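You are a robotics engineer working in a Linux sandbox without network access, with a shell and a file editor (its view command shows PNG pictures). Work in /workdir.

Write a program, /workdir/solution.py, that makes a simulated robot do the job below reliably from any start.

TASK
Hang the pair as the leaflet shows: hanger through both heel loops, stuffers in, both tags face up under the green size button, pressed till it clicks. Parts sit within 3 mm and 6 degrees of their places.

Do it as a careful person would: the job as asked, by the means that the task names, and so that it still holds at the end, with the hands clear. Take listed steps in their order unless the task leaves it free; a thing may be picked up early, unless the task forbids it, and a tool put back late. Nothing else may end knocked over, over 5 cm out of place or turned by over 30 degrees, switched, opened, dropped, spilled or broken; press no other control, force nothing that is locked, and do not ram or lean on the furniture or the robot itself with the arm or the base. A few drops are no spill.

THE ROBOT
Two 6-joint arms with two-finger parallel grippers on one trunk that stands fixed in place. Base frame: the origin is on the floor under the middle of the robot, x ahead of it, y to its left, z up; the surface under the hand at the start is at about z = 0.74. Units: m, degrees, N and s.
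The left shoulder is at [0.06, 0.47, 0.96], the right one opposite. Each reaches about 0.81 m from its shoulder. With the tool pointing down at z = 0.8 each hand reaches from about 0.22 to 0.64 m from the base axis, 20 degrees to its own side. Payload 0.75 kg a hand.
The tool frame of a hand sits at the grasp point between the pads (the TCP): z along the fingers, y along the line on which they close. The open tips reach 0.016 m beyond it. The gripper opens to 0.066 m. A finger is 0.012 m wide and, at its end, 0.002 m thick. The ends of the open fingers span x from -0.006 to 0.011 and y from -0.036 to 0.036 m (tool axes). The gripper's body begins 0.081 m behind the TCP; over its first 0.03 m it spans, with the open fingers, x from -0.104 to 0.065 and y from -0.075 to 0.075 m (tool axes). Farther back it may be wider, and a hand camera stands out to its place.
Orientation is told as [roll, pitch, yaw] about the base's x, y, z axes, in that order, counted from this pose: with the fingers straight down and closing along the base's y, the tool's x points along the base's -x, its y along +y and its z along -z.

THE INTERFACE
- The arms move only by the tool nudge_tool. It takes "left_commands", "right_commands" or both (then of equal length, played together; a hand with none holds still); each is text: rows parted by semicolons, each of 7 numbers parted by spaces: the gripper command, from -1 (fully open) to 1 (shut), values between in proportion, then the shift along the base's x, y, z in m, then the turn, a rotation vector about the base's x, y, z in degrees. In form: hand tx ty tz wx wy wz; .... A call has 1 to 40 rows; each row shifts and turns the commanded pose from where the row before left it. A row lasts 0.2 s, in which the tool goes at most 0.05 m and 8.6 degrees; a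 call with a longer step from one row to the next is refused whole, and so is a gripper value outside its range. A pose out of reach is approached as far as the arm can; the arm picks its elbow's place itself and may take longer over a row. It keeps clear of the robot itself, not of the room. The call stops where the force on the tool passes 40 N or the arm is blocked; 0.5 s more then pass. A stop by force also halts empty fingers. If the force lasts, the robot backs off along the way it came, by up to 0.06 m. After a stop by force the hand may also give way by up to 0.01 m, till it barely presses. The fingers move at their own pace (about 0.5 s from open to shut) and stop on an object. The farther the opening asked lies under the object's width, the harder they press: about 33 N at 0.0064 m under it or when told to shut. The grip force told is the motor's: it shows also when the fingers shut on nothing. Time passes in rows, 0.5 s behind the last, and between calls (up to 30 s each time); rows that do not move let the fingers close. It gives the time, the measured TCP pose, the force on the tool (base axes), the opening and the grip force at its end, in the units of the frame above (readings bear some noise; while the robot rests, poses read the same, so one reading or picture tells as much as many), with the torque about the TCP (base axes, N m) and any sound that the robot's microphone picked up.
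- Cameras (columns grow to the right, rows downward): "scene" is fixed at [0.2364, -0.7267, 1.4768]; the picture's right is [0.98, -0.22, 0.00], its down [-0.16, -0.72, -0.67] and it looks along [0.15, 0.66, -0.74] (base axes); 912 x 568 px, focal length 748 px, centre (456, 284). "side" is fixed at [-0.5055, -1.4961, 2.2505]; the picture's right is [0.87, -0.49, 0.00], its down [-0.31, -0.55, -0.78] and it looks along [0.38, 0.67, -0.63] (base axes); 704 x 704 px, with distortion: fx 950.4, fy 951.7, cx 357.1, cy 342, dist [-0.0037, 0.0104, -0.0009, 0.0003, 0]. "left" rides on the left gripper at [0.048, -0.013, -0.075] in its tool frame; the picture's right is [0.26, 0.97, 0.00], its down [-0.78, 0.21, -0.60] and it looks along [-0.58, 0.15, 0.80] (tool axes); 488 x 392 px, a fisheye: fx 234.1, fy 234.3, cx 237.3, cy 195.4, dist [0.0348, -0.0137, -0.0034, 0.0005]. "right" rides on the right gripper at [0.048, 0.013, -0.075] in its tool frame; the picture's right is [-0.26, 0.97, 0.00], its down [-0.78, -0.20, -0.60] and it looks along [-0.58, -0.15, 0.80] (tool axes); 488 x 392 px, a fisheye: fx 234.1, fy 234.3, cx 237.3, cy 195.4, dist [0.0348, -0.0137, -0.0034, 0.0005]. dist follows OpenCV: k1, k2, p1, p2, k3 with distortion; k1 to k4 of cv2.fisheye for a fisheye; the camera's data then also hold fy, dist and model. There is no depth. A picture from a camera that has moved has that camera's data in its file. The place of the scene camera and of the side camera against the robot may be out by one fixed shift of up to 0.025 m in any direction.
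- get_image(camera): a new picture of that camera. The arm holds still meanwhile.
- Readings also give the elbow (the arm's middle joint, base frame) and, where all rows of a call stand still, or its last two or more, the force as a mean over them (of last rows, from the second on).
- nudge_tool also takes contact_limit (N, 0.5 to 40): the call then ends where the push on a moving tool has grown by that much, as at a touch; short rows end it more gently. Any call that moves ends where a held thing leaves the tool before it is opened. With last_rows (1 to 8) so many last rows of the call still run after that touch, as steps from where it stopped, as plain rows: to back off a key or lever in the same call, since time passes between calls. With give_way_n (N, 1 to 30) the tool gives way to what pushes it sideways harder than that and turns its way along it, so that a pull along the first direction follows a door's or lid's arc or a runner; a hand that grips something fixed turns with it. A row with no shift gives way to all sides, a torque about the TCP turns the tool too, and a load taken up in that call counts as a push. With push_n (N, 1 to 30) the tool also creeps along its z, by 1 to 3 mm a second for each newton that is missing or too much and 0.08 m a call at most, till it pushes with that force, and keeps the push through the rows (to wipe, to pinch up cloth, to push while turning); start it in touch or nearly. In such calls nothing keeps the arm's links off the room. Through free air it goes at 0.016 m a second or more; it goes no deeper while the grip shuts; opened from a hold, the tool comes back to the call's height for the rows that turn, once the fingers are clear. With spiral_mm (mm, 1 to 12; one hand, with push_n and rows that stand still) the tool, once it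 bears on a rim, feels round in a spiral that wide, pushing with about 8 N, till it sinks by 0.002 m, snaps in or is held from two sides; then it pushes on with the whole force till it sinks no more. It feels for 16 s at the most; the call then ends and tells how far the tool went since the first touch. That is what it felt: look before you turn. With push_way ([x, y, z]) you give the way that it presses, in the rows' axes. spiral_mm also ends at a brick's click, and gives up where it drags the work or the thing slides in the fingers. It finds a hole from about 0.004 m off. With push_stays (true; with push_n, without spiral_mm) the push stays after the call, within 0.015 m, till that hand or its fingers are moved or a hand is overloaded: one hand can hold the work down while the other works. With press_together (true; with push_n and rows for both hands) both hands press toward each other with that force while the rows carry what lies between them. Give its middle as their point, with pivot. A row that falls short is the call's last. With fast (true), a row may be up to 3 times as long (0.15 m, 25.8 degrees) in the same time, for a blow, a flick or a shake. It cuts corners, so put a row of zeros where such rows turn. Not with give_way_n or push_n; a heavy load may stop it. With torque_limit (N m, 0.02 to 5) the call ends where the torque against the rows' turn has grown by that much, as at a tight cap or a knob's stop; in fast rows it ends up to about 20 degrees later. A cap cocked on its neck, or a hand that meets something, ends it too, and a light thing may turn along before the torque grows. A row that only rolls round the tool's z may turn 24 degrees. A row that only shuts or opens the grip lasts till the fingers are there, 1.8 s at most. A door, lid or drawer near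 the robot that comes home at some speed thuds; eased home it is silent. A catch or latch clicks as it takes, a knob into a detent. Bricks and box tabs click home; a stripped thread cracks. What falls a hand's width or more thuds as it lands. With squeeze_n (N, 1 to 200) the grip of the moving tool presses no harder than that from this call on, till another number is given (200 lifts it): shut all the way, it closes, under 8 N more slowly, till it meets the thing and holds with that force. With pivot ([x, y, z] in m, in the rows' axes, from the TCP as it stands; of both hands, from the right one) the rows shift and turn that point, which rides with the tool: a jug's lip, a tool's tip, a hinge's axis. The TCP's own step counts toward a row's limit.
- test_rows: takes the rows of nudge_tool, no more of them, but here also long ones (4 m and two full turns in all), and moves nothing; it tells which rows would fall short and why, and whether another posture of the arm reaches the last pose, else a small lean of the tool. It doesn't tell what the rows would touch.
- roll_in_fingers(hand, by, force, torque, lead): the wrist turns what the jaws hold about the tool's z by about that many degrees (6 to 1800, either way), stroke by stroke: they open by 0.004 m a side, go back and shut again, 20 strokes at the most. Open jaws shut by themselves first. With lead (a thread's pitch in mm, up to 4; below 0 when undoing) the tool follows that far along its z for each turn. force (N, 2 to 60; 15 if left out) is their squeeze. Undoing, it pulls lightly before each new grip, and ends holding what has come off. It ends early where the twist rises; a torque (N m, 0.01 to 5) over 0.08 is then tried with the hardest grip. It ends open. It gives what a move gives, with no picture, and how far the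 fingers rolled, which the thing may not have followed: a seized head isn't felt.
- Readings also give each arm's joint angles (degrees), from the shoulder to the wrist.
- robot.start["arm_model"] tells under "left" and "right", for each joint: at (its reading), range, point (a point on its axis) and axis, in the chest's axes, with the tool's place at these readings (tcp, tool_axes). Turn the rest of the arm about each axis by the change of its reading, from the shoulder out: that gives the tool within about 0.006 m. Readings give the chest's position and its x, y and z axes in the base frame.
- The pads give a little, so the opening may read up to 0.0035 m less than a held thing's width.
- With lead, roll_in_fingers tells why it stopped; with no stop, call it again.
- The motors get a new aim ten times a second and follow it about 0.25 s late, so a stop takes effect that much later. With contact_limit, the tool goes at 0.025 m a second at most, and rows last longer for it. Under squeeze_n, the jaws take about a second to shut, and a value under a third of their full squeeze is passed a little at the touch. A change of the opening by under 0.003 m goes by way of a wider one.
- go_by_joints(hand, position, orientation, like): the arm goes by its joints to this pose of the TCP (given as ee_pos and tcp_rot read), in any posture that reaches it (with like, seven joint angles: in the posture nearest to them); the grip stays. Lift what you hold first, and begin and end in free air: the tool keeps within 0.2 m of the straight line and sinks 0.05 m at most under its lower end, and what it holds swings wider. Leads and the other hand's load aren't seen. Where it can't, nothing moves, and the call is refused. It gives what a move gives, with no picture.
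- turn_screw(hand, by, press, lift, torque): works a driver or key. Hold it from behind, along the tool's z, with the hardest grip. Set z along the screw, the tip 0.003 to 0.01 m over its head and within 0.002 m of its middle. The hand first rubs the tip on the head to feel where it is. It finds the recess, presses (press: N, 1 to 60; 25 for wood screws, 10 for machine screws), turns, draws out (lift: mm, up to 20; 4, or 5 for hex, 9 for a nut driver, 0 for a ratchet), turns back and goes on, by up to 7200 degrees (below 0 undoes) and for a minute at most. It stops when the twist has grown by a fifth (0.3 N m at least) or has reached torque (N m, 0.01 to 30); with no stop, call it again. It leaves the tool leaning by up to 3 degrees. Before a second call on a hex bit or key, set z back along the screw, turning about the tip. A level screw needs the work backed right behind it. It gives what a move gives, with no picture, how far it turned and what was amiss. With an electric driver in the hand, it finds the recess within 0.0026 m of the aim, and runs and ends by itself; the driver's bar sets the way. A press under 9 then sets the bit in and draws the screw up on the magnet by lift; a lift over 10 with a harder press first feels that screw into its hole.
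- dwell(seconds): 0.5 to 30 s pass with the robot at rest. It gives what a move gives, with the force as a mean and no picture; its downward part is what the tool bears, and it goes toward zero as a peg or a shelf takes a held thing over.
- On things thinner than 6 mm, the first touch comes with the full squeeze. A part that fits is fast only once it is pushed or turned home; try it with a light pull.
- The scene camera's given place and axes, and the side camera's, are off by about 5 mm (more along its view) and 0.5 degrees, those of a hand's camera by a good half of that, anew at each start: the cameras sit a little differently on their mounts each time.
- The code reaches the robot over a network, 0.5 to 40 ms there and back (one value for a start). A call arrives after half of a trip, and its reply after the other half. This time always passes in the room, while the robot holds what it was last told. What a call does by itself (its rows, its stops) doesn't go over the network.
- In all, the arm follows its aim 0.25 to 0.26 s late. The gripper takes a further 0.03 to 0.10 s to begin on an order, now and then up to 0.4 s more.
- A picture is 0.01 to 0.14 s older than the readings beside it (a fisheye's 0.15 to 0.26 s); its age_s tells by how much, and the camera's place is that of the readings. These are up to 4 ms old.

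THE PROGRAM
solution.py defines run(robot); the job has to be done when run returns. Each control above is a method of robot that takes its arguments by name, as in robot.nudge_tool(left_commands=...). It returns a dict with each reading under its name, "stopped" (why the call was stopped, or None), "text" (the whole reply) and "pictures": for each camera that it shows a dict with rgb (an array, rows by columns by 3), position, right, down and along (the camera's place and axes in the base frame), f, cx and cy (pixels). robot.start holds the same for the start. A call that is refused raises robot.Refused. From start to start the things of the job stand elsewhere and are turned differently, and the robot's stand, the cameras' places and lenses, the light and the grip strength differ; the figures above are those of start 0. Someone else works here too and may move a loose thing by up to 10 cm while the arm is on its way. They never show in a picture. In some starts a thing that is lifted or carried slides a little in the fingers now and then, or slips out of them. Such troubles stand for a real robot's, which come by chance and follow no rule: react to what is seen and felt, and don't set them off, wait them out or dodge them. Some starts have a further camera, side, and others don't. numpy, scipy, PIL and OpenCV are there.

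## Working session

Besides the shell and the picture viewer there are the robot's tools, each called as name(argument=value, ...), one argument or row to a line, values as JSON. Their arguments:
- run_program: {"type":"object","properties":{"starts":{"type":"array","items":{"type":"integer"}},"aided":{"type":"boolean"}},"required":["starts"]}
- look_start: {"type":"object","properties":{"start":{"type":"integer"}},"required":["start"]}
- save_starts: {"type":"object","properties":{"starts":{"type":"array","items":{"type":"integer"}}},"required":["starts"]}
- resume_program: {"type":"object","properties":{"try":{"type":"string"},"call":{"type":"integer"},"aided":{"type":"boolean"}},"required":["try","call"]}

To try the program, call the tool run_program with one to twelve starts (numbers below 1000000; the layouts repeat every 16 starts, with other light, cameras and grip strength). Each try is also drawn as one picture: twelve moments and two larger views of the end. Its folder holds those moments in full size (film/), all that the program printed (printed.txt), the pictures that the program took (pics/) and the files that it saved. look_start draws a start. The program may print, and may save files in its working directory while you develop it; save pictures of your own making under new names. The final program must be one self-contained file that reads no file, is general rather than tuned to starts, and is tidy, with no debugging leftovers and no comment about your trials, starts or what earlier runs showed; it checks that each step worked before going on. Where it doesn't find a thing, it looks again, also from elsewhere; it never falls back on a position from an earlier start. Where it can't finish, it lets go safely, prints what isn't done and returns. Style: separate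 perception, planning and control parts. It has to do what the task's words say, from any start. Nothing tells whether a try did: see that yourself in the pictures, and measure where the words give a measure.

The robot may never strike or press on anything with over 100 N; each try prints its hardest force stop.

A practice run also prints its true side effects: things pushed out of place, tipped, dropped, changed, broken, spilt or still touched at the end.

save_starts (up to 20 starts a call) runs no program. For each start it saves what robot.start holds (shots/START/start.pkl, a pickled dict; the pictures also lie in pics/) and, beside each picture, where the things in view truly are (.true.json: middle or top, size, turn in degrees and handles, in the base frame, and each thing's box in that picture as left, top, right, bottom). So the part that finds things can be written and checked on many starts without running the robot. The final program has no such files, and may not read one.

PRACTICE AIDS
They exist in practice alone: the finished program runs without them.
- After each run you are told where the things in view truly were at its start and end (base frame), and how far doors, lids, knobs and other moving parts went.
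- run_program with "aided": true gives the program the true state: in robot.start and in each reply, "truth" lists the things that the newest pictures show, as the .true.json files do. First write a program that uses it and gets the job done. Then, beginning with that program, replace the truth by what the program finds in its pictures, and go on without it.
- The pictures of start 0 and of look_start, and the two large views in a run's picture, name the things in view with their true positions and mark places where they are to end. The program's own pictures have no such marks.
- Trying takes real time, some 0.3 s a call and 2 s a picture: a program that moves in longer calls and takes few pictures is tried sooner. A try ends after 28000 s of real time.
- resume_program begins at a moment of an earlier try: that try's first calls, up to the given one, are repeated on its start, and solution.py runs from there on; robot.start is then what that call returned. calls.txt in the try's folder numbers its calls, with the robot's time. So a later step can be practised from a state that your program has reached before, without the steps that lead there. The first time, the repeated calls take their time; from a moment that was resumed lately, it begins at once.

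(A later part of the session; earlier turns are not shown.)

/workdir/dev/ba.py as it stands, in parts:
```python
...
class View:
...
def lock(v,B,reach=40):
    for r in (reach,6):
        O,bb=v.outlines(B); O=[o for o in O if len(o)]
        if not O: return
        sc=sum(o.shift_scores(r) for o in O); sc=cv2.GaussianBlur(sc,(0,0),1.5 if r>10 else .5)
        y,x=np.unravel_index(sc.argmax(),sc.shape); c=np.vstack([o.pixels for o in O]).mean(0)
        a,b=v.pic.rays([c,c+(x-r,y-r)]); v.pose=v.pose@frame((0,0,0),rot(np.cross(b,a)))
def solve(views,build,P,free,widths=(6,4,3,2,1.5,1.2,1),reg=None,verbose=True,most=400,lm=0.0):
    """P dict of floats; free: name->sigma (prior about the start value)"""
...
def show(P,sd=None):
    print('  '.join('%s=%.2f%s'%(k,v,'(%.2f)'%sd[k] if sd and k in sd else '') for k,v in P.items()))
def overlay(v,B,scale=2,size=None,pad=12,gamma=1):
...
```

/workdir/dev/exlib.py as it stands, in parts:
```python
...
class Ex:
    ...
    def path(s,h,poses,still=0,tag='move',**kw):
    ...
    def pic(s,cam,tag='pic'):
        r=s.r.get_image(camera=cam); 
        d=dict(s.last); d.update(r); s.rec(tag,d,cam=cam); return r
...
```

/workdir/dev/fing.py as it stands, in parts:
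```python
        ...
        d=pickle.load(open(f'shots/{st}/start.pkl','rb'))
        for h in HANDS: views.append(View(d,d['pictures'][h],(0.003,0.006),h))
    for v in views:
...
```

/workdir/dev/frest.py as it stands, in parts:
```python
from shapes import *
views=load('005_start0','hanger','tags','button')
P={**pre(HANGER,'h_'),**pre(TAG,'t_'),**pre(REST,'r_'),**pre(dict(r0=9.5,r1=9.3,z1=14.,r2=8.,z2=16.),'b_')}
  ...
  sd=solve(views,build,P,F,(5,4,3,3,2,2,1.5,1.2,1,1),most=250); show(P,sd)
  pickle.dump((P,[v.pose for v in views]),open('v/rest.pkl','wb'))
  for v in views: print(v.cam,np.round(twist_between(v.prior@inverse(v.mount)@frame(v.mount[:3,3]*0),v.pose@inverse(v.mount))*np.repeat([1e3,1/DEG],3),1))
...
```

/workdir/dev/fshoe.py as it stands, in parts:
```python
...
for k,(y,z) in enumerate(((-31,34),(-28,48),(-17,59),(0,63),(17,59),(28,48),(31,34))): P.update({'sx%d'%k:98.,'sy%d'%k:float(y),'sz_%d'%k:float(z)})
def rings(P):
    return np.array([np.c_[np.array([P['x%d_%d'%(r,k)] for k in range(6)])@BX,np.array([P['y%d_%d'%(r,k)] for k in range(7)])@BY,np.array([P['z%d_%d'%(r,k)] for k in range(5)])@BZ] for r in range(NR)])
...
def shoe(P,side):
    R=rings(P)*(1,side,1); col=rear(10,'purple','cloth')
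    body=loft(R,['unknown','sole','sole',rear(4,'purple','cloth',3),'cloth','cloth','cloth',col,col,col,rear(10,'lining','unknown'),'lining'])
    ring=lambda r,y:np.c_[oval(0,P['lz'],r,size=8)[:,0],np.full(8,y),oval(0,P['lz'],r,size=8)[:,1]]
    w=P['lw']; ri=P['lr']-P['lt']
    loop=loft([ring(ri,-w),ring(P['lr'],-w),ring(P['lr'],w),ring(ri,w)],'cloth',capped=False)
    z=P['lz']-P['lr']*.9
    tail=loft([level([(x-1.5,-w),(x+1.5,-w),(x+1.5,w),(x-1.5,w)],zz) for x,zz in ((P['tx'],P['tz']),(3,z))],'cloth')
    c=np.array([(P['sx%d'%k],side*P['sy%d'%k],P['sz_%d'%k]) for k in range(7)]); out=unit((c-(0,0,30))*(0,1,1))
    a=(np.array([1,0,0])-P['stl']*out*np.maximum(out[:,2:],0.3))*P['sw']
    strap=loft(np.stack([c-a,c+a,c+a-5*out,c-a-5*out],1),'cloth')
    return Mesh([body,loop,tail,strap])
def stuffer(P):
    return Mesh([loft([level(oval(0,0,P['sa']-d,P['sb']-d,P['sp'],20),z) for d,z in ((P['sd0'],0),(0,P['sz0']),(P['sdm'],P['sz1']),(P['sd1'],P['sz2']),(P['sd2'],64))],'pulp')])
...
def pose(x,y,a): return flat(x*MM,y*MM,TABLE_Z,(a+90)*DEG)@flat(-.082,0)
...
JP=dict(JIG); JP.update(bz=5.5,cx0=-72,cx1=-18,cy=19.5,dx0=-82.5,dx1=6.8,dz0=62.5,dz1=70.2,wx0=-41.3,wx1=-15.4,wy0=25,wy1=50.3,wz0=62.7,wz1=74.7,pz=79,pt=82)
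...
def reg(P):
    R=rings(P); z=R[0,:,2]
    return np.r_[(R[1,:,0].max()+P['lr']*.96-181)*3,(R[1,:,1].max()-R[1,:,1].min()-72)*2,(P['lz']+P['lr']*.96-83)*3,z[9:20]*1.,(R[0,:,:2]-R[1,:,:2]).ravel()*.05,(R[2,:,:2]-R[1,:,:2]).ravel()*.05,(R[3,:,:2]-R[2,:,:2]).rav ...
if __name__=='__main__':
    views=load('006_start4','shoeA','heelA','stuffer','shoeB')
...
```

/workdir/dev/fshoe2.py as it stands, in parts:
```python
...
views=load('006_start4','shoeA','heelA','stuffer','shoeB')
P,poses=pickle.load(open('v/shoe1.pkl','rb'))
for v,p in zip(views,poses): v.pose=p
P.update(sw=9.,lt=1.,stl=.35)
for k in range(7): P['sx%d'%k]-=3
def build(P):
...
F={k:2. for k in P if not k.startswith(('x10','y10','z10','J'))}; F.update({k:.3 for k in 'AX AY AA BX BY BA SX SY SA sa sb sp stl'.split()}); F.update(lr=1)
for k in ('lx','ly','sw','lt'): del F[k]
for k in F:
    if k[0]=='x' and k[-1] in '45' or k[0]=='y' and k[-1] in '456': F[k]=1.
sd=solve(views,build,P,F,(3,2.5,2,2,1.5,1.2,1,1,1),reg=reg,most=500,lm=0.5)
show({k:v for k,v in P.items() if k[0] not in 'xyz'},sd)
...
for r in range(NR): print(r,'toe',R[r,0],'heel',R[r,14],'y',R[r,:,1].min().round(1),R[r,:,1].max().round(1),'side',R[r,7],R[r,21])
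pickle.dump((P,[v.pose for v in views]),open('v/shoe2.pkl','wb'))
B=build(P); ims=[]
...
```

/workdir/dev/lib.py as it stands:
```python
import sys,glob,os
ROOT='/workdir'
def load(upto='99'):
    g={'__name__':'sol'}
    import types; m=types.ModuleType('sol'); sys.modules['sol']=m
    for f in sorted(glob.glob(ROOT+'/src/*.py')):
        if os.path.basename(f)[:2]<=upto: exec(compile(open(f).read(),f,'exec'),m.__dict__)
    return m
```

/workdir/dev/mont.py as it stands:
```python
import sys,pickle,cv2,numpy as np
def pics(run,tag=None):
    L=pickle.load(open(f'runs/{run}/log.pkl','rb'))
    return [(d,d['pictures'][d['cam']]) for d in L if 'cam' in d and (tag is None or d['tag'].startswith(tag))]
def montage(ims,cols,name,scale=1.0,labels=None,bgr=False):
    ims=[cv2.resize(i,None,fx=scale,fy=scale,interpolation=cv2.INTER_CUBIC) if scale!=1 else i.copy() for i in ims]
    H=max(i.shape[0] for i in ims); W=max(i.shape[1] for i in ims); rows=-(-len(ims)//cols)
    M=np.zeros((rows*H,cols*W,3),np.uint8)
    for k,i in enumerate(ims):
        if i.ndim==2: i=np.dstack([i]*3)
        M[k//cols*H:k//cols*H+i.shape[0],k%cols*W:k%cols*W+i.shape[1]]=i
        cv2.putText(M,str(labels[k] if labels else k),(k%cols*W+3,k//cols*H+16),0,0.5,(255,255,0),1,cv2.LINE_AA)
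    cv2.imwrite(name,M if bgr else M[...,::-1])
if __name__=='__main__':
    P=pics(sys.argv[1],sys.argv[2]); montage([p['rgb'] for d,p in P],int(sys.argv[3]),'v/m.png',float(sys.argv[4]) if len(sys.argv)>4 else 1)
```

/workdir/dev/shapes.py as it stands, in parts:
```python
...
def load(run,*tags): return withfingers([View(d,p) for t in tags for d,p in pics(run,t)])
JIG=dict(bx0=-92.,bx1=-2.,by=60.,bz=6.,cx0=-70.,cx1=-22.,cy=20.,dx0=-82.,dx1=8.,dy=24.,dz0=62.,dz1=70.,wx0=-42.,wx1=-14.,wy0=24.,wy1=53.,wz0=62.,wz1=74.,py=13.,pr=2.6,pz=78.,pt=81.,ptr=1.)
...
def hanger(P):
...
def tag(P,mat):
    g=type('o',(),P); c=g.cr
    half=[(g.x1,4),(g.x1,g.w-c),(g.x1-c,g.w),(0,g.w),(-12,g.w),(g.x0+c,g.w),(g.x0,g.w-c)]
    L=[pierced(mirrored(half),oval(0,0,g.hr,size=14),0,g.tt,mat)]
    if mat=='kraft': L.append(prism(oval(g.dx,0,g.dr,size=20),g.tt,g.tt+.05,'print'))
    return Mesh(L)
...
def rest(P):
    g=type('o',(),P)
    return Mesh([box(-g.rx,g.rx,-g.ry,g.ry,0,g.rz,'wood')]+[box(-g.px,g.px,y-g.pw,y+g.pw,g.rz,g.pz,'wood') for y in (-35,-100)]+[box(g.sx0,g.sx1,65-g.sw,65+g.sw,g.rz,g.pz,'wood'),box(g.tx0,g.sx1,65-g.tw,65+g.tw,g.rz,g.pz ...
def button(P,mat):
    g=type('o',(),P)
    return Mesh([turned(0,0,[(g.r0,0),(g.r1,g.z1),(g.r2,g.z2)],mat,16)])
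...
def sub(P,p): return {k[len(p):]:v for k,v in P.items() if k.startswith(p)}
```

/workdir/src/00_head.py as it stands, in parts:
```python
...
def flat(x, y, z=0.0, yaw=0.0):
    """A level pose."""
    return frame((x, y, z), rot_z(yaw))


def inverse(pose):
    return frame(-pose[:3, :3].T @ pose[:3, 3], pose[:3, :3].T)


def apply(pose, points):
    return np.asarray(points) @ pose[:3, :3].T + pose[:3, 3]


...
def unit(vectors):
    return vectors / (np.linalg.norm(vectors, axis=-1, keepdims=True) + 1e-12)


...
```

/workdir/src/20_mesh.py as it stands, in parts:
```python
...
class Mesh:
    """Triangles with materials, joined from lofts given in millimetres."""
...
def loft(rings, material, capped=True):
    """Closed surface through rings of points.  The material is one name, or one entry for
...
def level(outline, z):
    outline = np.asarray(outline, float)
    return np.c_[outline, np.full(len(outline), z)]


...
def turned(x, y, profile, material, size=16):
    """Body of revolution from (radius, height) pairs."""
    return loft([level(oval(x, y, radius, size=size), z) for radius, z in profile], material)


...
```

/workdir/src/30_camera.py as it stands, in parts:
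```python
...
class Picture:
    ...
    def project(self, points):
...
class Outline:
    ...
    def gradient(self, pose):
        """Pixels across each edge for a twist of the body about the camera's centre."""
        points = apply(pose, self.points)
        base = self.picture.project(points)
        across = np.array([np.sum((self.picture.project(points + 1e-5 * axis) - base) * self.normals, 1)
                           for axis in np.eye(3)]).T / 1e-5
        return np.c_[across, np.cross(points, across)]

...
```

View /workdir/v/m.png

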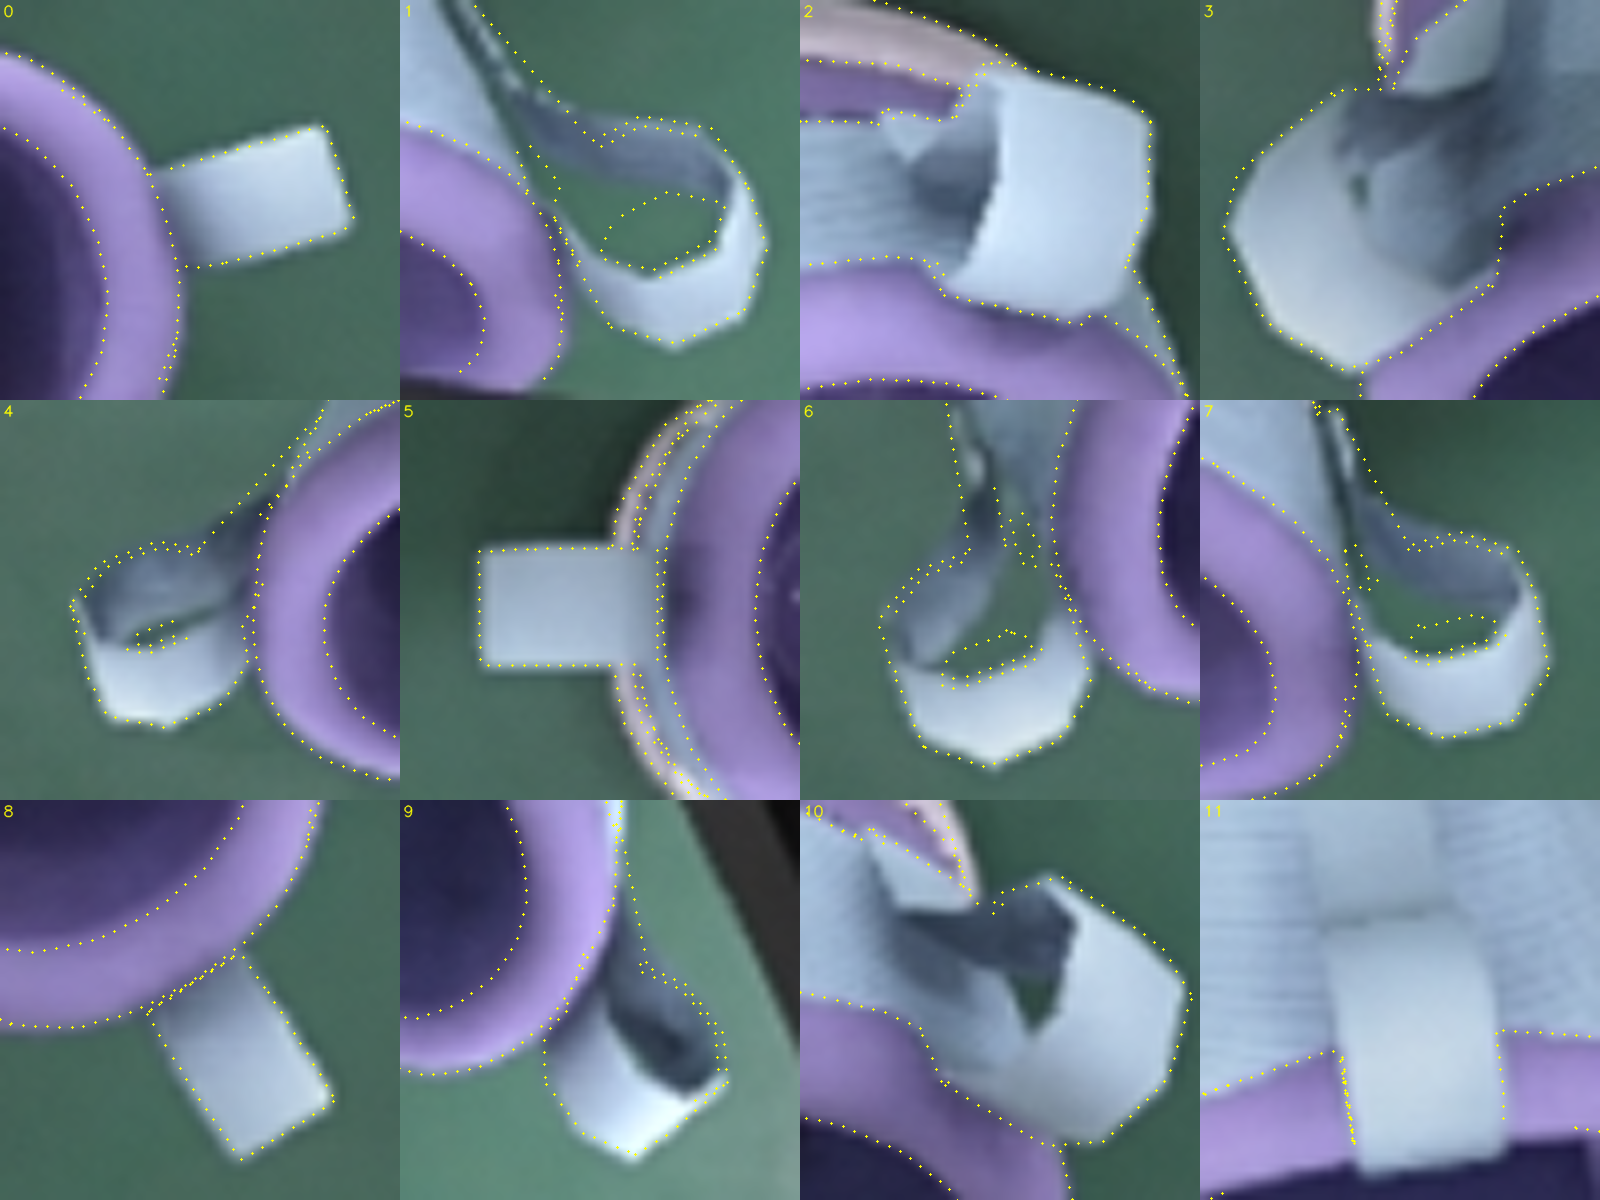

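```bash
cd /workdir && python - <<'E'
s=open('dev/fshoe.py').read()
a=s.index("    ring=lambda r,y"); b=s.index("    c=np.array([(P['sx%d'")
s=s[:a]+'''    w=P['lw']; path=np.array([(P['lpx%d'%k],P['lpz%d'%k]) for k in range(10)]); nrm=unit(np.gradient(path,axis=0))@[[0,1],[-1,0]]*0.5
    loop=loft([[(a[0],-w,a[1]),(a[0],w,a[1]),(b[0],w,b[1]),(b[0],-w,b[1])] for a,b in zip(path+nrm,path-nrm)],'cloth')
'''+s[b:]
s=s.replace("Mesh([body,loop,tail,strap])","Mesh([body,loop,strap])")
s=s.replace("(R[1,:,0].max()+P['lr']*.96-181)*3","(R[1,:,0].max()-min(P['lpx%d'%k] for k in range(10))+.5-181)*3").replace("(P['lz']+P['lr']*.96-83)*3","(R[8,0,2]-83)*1")
s=s.replace("def rings(P)","LOOP=[(4.5,45),(2,64),(-3,67.8),(-7,72),(-7,77.8),(-3,82),(3,82),(7,77.8),(7.5,70),(6.5,58)]\nfor k,(x,z) in enumerate(LOOP): P.update({'lpx%d'%k:float(x),'lpz%d'%k:float(z)})\ndef rings(P)")
open('dev/fshoe.py','w').write(s)
s=open('dev/fshoe2.py').read()
s=s.replace("P,poses=pickle.load(open('v/shoe1.pkl','rb'))","P1,poses=pickle.load(open('v/shoe2.pkl','rb')); P.update(P1)").replace("for k in range(7): P['sx%d'%k]-=3","").replace("P.update(sw=9.,lt=1.,stl=.35)","").replace("open('v/shoe2.pkl','wb')","open('v/shoe3.pkl','wb')").replace("(3,2.5,2,2,1.5,1.2,1,1,1)","(2,2,1.5,1.2,1,1,1)").replace("('lx','ly','sw','lt')","('lx','ly','sw','lt','lr','lz','tx','tz')")
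open('dev/fshoe2.py','w').write(s)
E
time python dev/fshoe2.py | tail -13
cat > dev/fall.py <<'E'
from fshoe import *
import frest
np.set_printoptions(suppress=True,linewidth=200,precision=2)
SP=pickle.load(open('v/shoe3.pkl','rb'))[0]; RP=pickle.load(open('v/rest.pkl','rb'))[0]
ML={1:shoe(SP,1),-1:shoe(SP,-1)}; MS=stuffer(SP); MR=rest(sub(RP,'r_')); MH=hanger(sub(RP,'h_')); MK=tag(sub(RP,'t_'),'kraft'); MW=tag(sub(RP,'t_'),'white'); MB={c:button(sub(RP,'b_'),c) for c in ('green','yellow','red')}
f=lambda x,y,z,a=0:flat(x*MM,y*MM,z*MM,a*DEG)
def jig2(P):
    g=type('o',(),P); o=[(g.bx0,-g.by),(g.bx1,-g.by),(g.bx1,g.by),(g.bx0,g.by)]
    L=[loft([level(o,0),level(o,g.bz)],['unknown','table','metal']),box(g.cx0,g.cx1,-g.cy,g.cy,g.bz,g.dz0,'blue'),box(g.dx0,g.dx1,-g.dy,g.dy,g.dz0,g.dz1,'white')]
    for s in (-1,1):
        L+=[box(g.wx0,g.wx1,s*g.wy0,s*g.wy1,g.wz0,g.wz1,'white'),turned(0,s*g.py,[(g.pr,g.dz1+.01),(g.pr,g.pz),(1.2,g.pt)],'steel',10)]
    return Mesh(L)
if __name__=='__main__':
  views=load('005_start0','jig'); d=pickle.load(open('shots/0/start.pkl','rb'))
  P=dict(JP); P.update(X=335.8,Y=-49.4,A=1.); P.update(ax=358.,ay=-362.,aa=13.,bx=470.,b_y=87.,ba=1.,s1x=251.,s1y=-248.,s2x=355.,s2y=-174.)
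  def build(P):
    R=f(297.85,250.85,740,-7.38)
    return [(jig2(P),f(P['X'],P['Y'],740,P['A'])),(ML[1],pose(P['ax'],P['ay'],P['aa'])),(ML[-1],pose(P['bx'],P['b_y'],P['ba'])),(MS,f(P['s1x'],P['s1y'],740,-26)),(MS,f(P['s2x'],P['s2y'],740,198)),(MR,R),(MH,R@f(17,65,22.3)),(MK,R@f(20,-35.3,22.1)),(MW,R@f(20,-100.3,22.1)),(MB['yellow'],f(420,220,740)),(MB['red'],f(460,280,740)),(MB['green'],f(201,334,740))]
  for v in views: lock(v,build(P)[:1])
  solve(views,lambda P:build(P)[:1],P,{},(8,5,3,2))
  views+=[View(d,d['pictures'][c],(0.02,0.02),c) for c in ('scene','side')]
  for v in views[-2:]: lock(v,build(P))
  F={k:3. for k in JIG if k!='ptr'}; F.update(X=10,Y=10,A=5,by=0.3); F.update({k:.3 for k in 'ax ay aa bx b_y ba s1x s1y s2x s2y'.split()})
  sd=solve(views,build,P,F,(4,3,3,2,2,1.5,1.2,1,1),most=250); show(P,sd)
  montage([overlay(v,build(P),size=640) for v in views[4:]],3,'v/m2.png')
E
time python dev/fall.py
```

```text
w 1 n 9088 weight 0.53 rms 0.41
lz=74.85  lr=7.82  lt=1.00  lw=4.80(0.07)  tx=5.73  tz=45.29  sw=9.00  stl=0.38(0.02)  lx=0.00  ly=0.00  sx0=92.98(0.98)  sy0=-30.54(0.51)  sz_0=35.18(1.04)  sx1=92.58(0.56)  sy1=-30.64(0.32)  sz_1=60.32(0.52)  sx2=93.67(0.50)  sy2=-18.09(0.54)  sz_2=73.15(0.45)  sx3=96.55(0.79)  sy3=0.90(0.96)  sz_3=75.14(0.66)  sx4=94.15(0.61)  sy4=20.61(0.57)  sz_4=71.47(0.48)  sx5=91.55(0.54)  sy5=32.16(0.30)  sz_5=59.23(0.60)  sx6=91.86(0.75)  sy6=34.94(0.32)  sz_6=37.14(0.71)  lpx0=4.87(0.33)  lpz0=43.64(0.48)  lpx1=4.11(0.40)  lpz1=60.59(0.62)  lpx2=-3.45(0.87)  lpz2=67.55(0.83)  lpx3=-6.35(0.35)  lpz3=70.42(0.68)  lpx4=-7.07(0.28)  lpz4=76.99(0.49)  lpx5=-2.62(0.43)  lpz5=82.15(0.36)  lpx6=3.41(0.48)  lpz6=81.63(0.37)  lpx7=6.56(0.37)  lpz7=77.40(0.66)  lpx8=7.65(0.36)  lpz8=69.63(1.13)  lpx9=8.39(0.57)  lpz9=58.09(1.15)  sa=19.72(0.16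)  sb=15.37(0.18)  sp=2.39(0.07)  sd0=3.47(0.68)  sz0=4.20(0.60)  sdm=-0.13(0.20)  sz1=56.95(0.84)  sd1=1.33(0.51)  sz2=61.26(0.64)  sd2=4.90(0.67)  AX=339.99(0.27)  AY=-563.90(0.28)  AA=164.78(0.12)  BX=497.81(0.27)  BY=-72.23(0.28)  BA=-119.39(0.18)  SX=420.27(0.23)  SY=-300.68(0.27)  SA=109.06(0.28)  JX=360.00  JY=-160.00  JA=0.00
0 toe [171.5   0.4   9.9] heel [ 8.2 -1.   0.2] y -35.8 33.9 side [86.7 25.2  1.8] [ 87.6 -28.8   1.8]
1 toe [173.4  -1.4  13.6] heel [ 3.4 -0.6  5.5] y -36.0 37.4 side [83.7 32.7  3.7] [ 86.2 -29.9   3.7]
2 toe [170.8  -1.4  21.4] heel [ 5.3 -0.3 23.9] y -34.0 35.5 side [87.9 30.9 16.4] [ 89.  -28.1  16.4]
3 toe [165.9  -1.9  29.4] heel [ 5.9 -1.2 41.1] y -33.2 34.9 side [85.3 31.4 19.7] [ 87.5 -28.2  19.7]
4 toe [137.   -0.5  45.5] heel [ 6.3 -1.  41.3] y -31.4 32.8 side [66.4 29.9 36.1] [ 67.4 -27.1  36.1]
5 toe [104.6  -0.2  55.6] heel [ 7.5 -0.  63.6] y -28.4 28.5 side [58.7 22.1 63.5] [ 57.9 -21.7  63.5]
6 toe [83.9  0.6 75.4] heel [11.8  0.1 68.1] y -27.3 27.3 side [46.7 27.3 57.3] [ 46.7 -27.3  57.3]
7 toe [79.2  0.1 84.2] heel [ 8.1 -0.5 68.4] y -27.3 27.5 side [44.3 27.5 57.3] [ 46.1 -27.3  57.3]
8 toe [76.9 -0.  84.6] heel [10.2  0.4 74.4] y -22.9 21.9 side [42.1 21.8 65.4] [ 41.7 -22.7  65.4]
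9 toe [78.1 -0.5 82.2] heel [16.2 -0.6 71.7] y -19.2 18.8 side [42.8 18.8 60.8] [ 42.5 -19.1  60.8]
10 toe [78.  0. 20.] heel [18.  0. 20.] y -19.2 19.2 side [48.  19.2 20. ] [ 48.  -19.2  20. ]
w 8 n 3260 weight 0.58 rms 3.06
w 5 n 3279 weight 0.62 rms 1.07
w 3 n 3296 weight 0.61 rms 0.67
w 2 n 3286 weight 0.60 rms 0.46
w 4 n 7838 weight 0.52 rms 1.76
w 3 n 7802 weight 0.58 rms 0.68
w 3 n 7823 weight 0.58 rms 0.59
w 2 n 7810 weight 0.57 rms 0.50
w 2 n 7815 weight 0.57 rms 0.49
w 1.5 n 7798 weight 0.56 rms 0.44
w 1.2 n 7811 weight 0.55 rms 0.40
w 1 n 7818 weight 0.53 rms 0.38
w 1 n 7833 weight 0.53 rms 0.37
bx0=-91.74(0.16)  bx1=-2.40(0.13)  by=59.60(0.09)  bz=5.25(0.21)  cx0=-71.56(0.18)  cx1=-12.64(0.25)  cy=19.33(0.13)  dx0=-82.01(0.14)  dx1=6.70(0.09)  dy=23.83(0.06)  dz0=61.99(0.21)  dz1=69.55(0.16)  wx0=-41.06(0.10)  wx1=-15.35(0.10)  wy0=24.61(0.30)  wy1=49.97(0.09)  wz0=62.13(0.22)  wz1=74.17(0.16)  py=13.00(0.06)  pr=2.59(0.05)  pz=77.70(0.38)  pt=80.54(0.27)  ptr=1.00  X=332.19(0.16)  Y=-49.72(0.18)  A=0.08(0.05)  ax=358.53(0.21)  ay=-361.38(0.21)  aa=12.87(0.12)  bx=469.47(0.14)  b_y=87.03(0.18)  ba=0.51(0.12)  s1x=250.99(0.19)  s1y=-248.07(0.23)  s2x=354.59(0.16)  s2y=-174.50(0.18)
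real	0m24.070s
user	0m22.465s
sys	0m1.228s

real	0m10.791s
user	0m10.119s
sys	0m0.638s
```

View /workdir/v/m2.png

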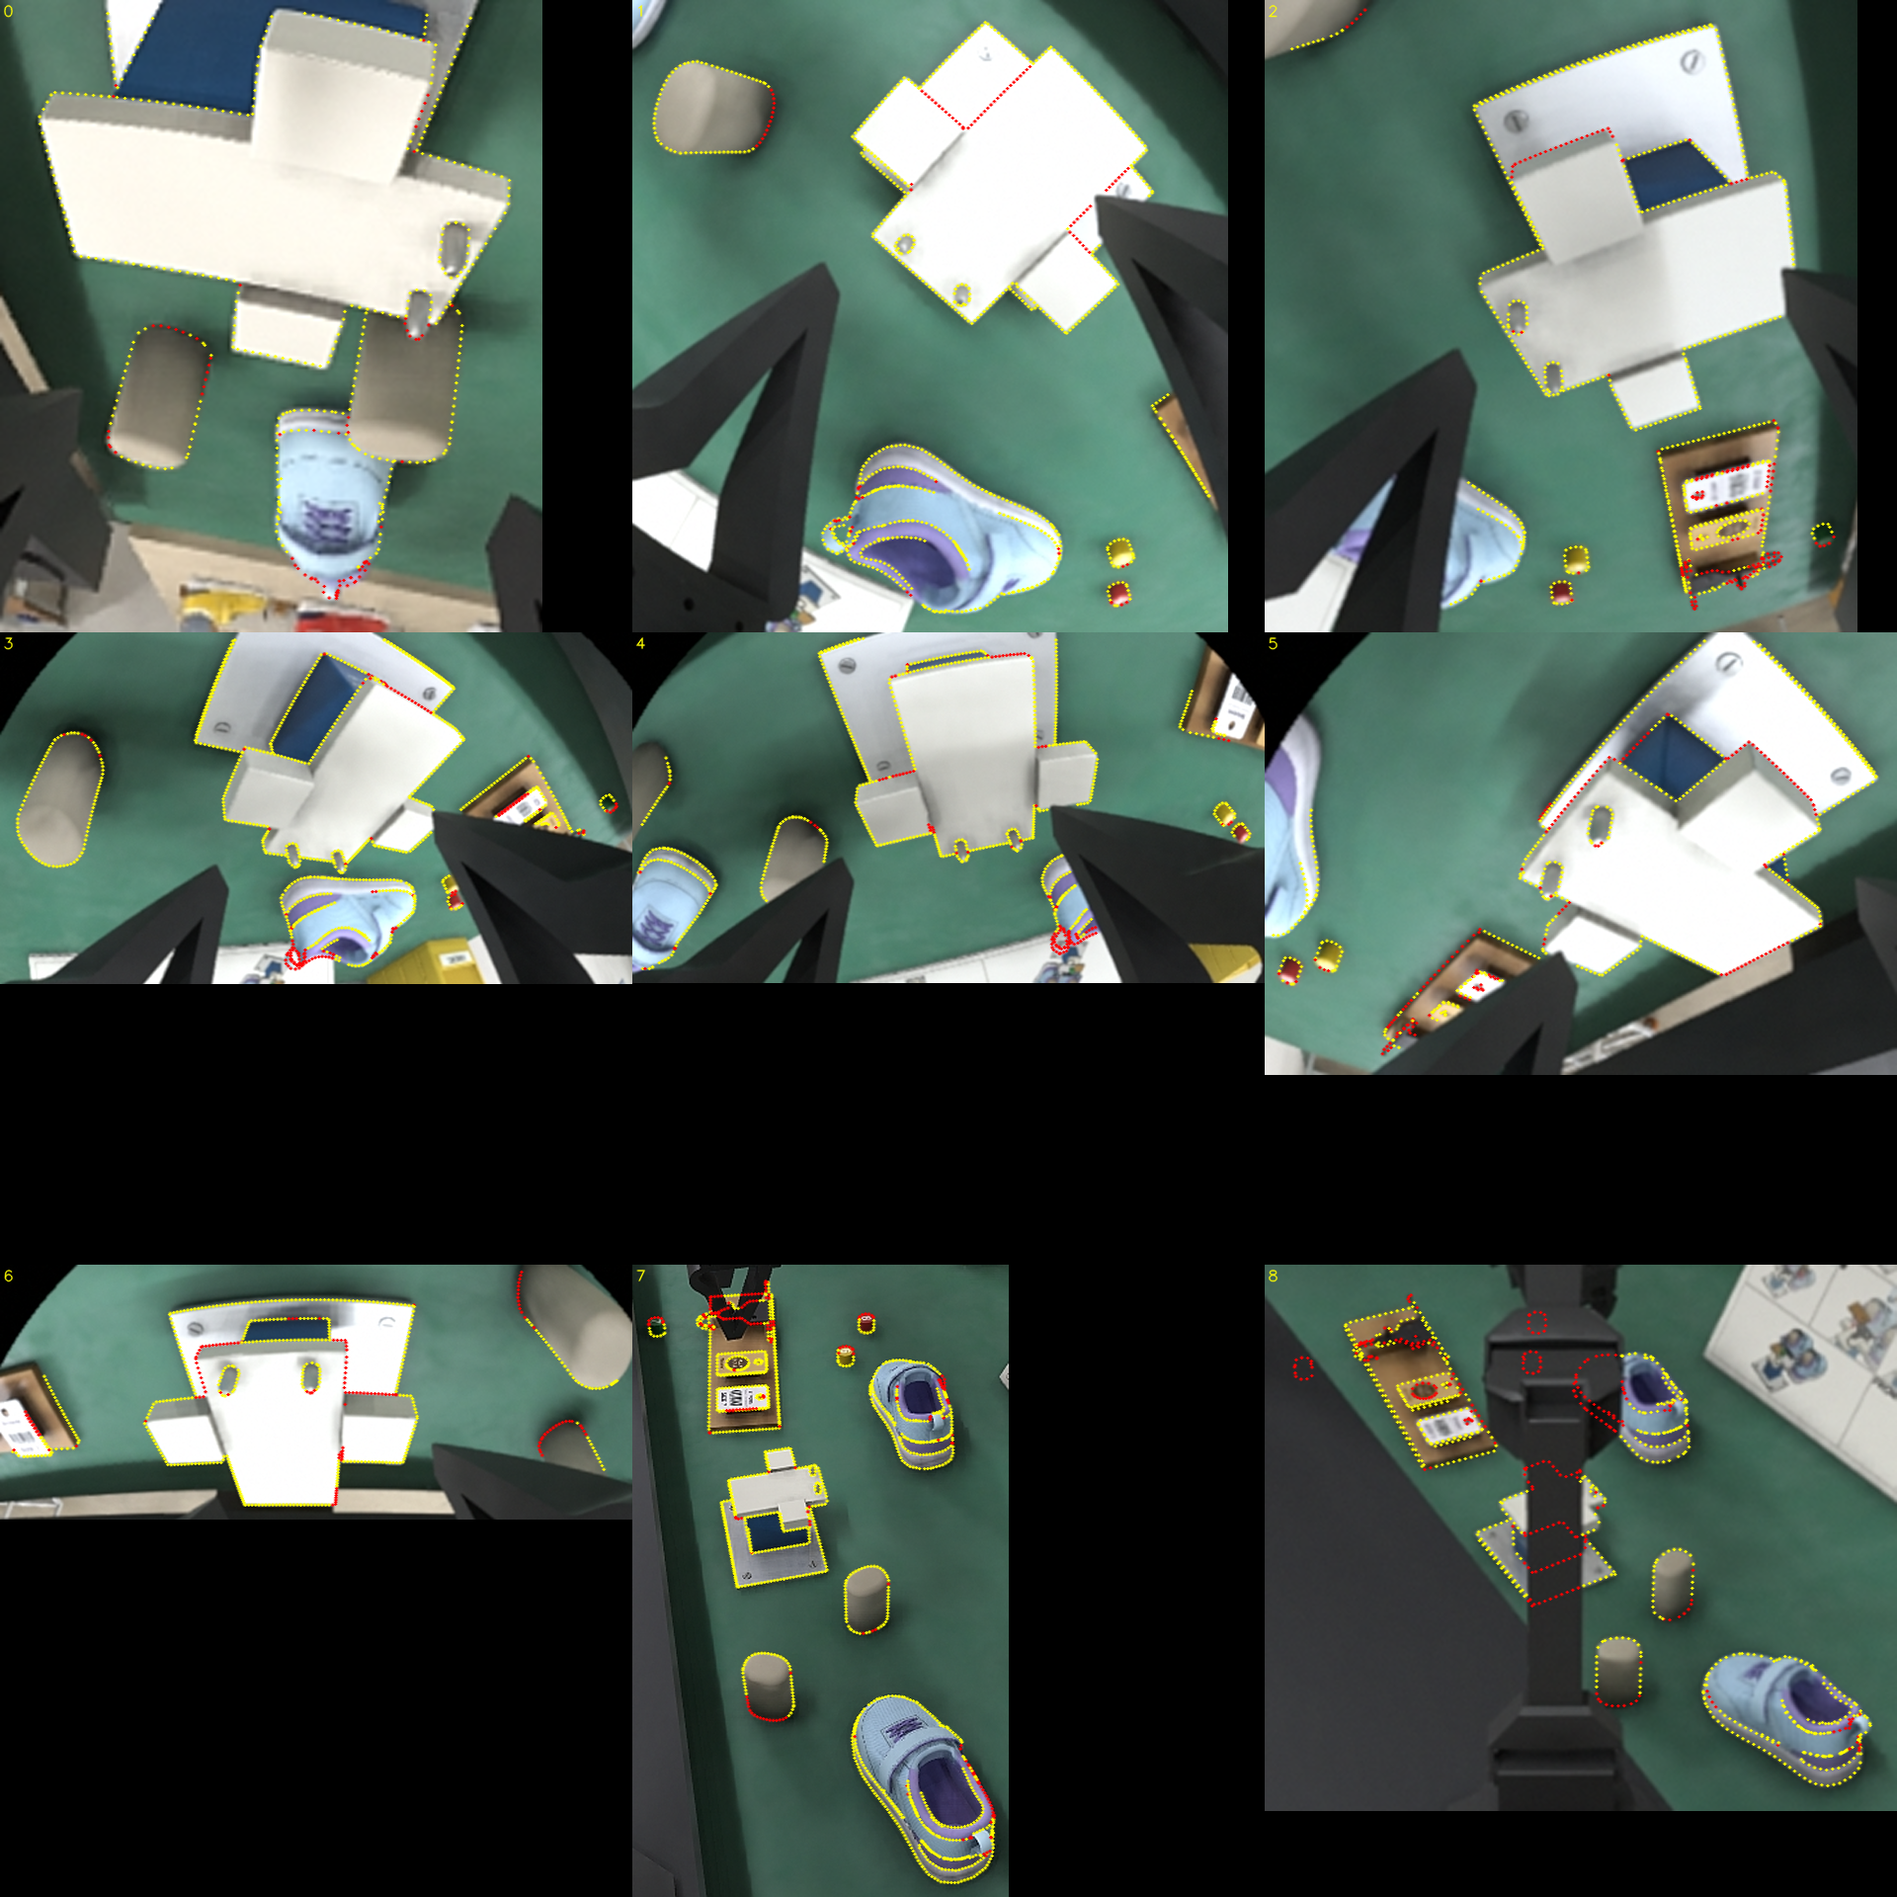

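```bash
cd /workdir
cat > /tmp/a.py <<'E'
import sys; sys.path.insert(0,'dev')
from fall import *
views=load('005_start0','hanger','tags','button'); P,poses=pickle.load(open('v/rest.pkl','rb')); B=frest.build(P)
ims=[]
for k,b in ((9,3),(12,3),(11,2)):
    T=inverse(poses[k])@B[b][1]; xs,ys=np.meshgrid(np.arange(-55,15,.125),np.arange(25,-25,-.125))
    px=views[k].pic.project(apply(T,np.c_[xs.ravel(),ys.ravel(),np.ones(xs.size)]*MM)).reshape(*xs.shape,2)
    im=cv2.remap(views[k].pic.rgb,np.float32(px),None,cv2.INTER_CUBIC)
    for x in range(-50,15,10): cv2.line(im,((x+55)*8,0),((x+55)*8,400),(255,0,0)); cv2.putText(im,str(x),((x+55)*8,395),0,.4,(255,0,0))
    for y in range(-20,25,10): cv2.line(im,(0,(25-y)*8),(560,(25-y)*8),(255,0,0))
    ims.append(im)
montage(ims,3,'v/m.png')
L=cv2.imread('v/leaf_rect.png')[1820:2620,2780:3330][...,::-1]; L=cv2.resize(L,None,fx=2,fy=2,interpolation=cv2.INTER_CUBIC); cv2.imwrite('v/top.png',L[...,::-1])
E
python /tmp/a.py
```

```text
(no output)
```

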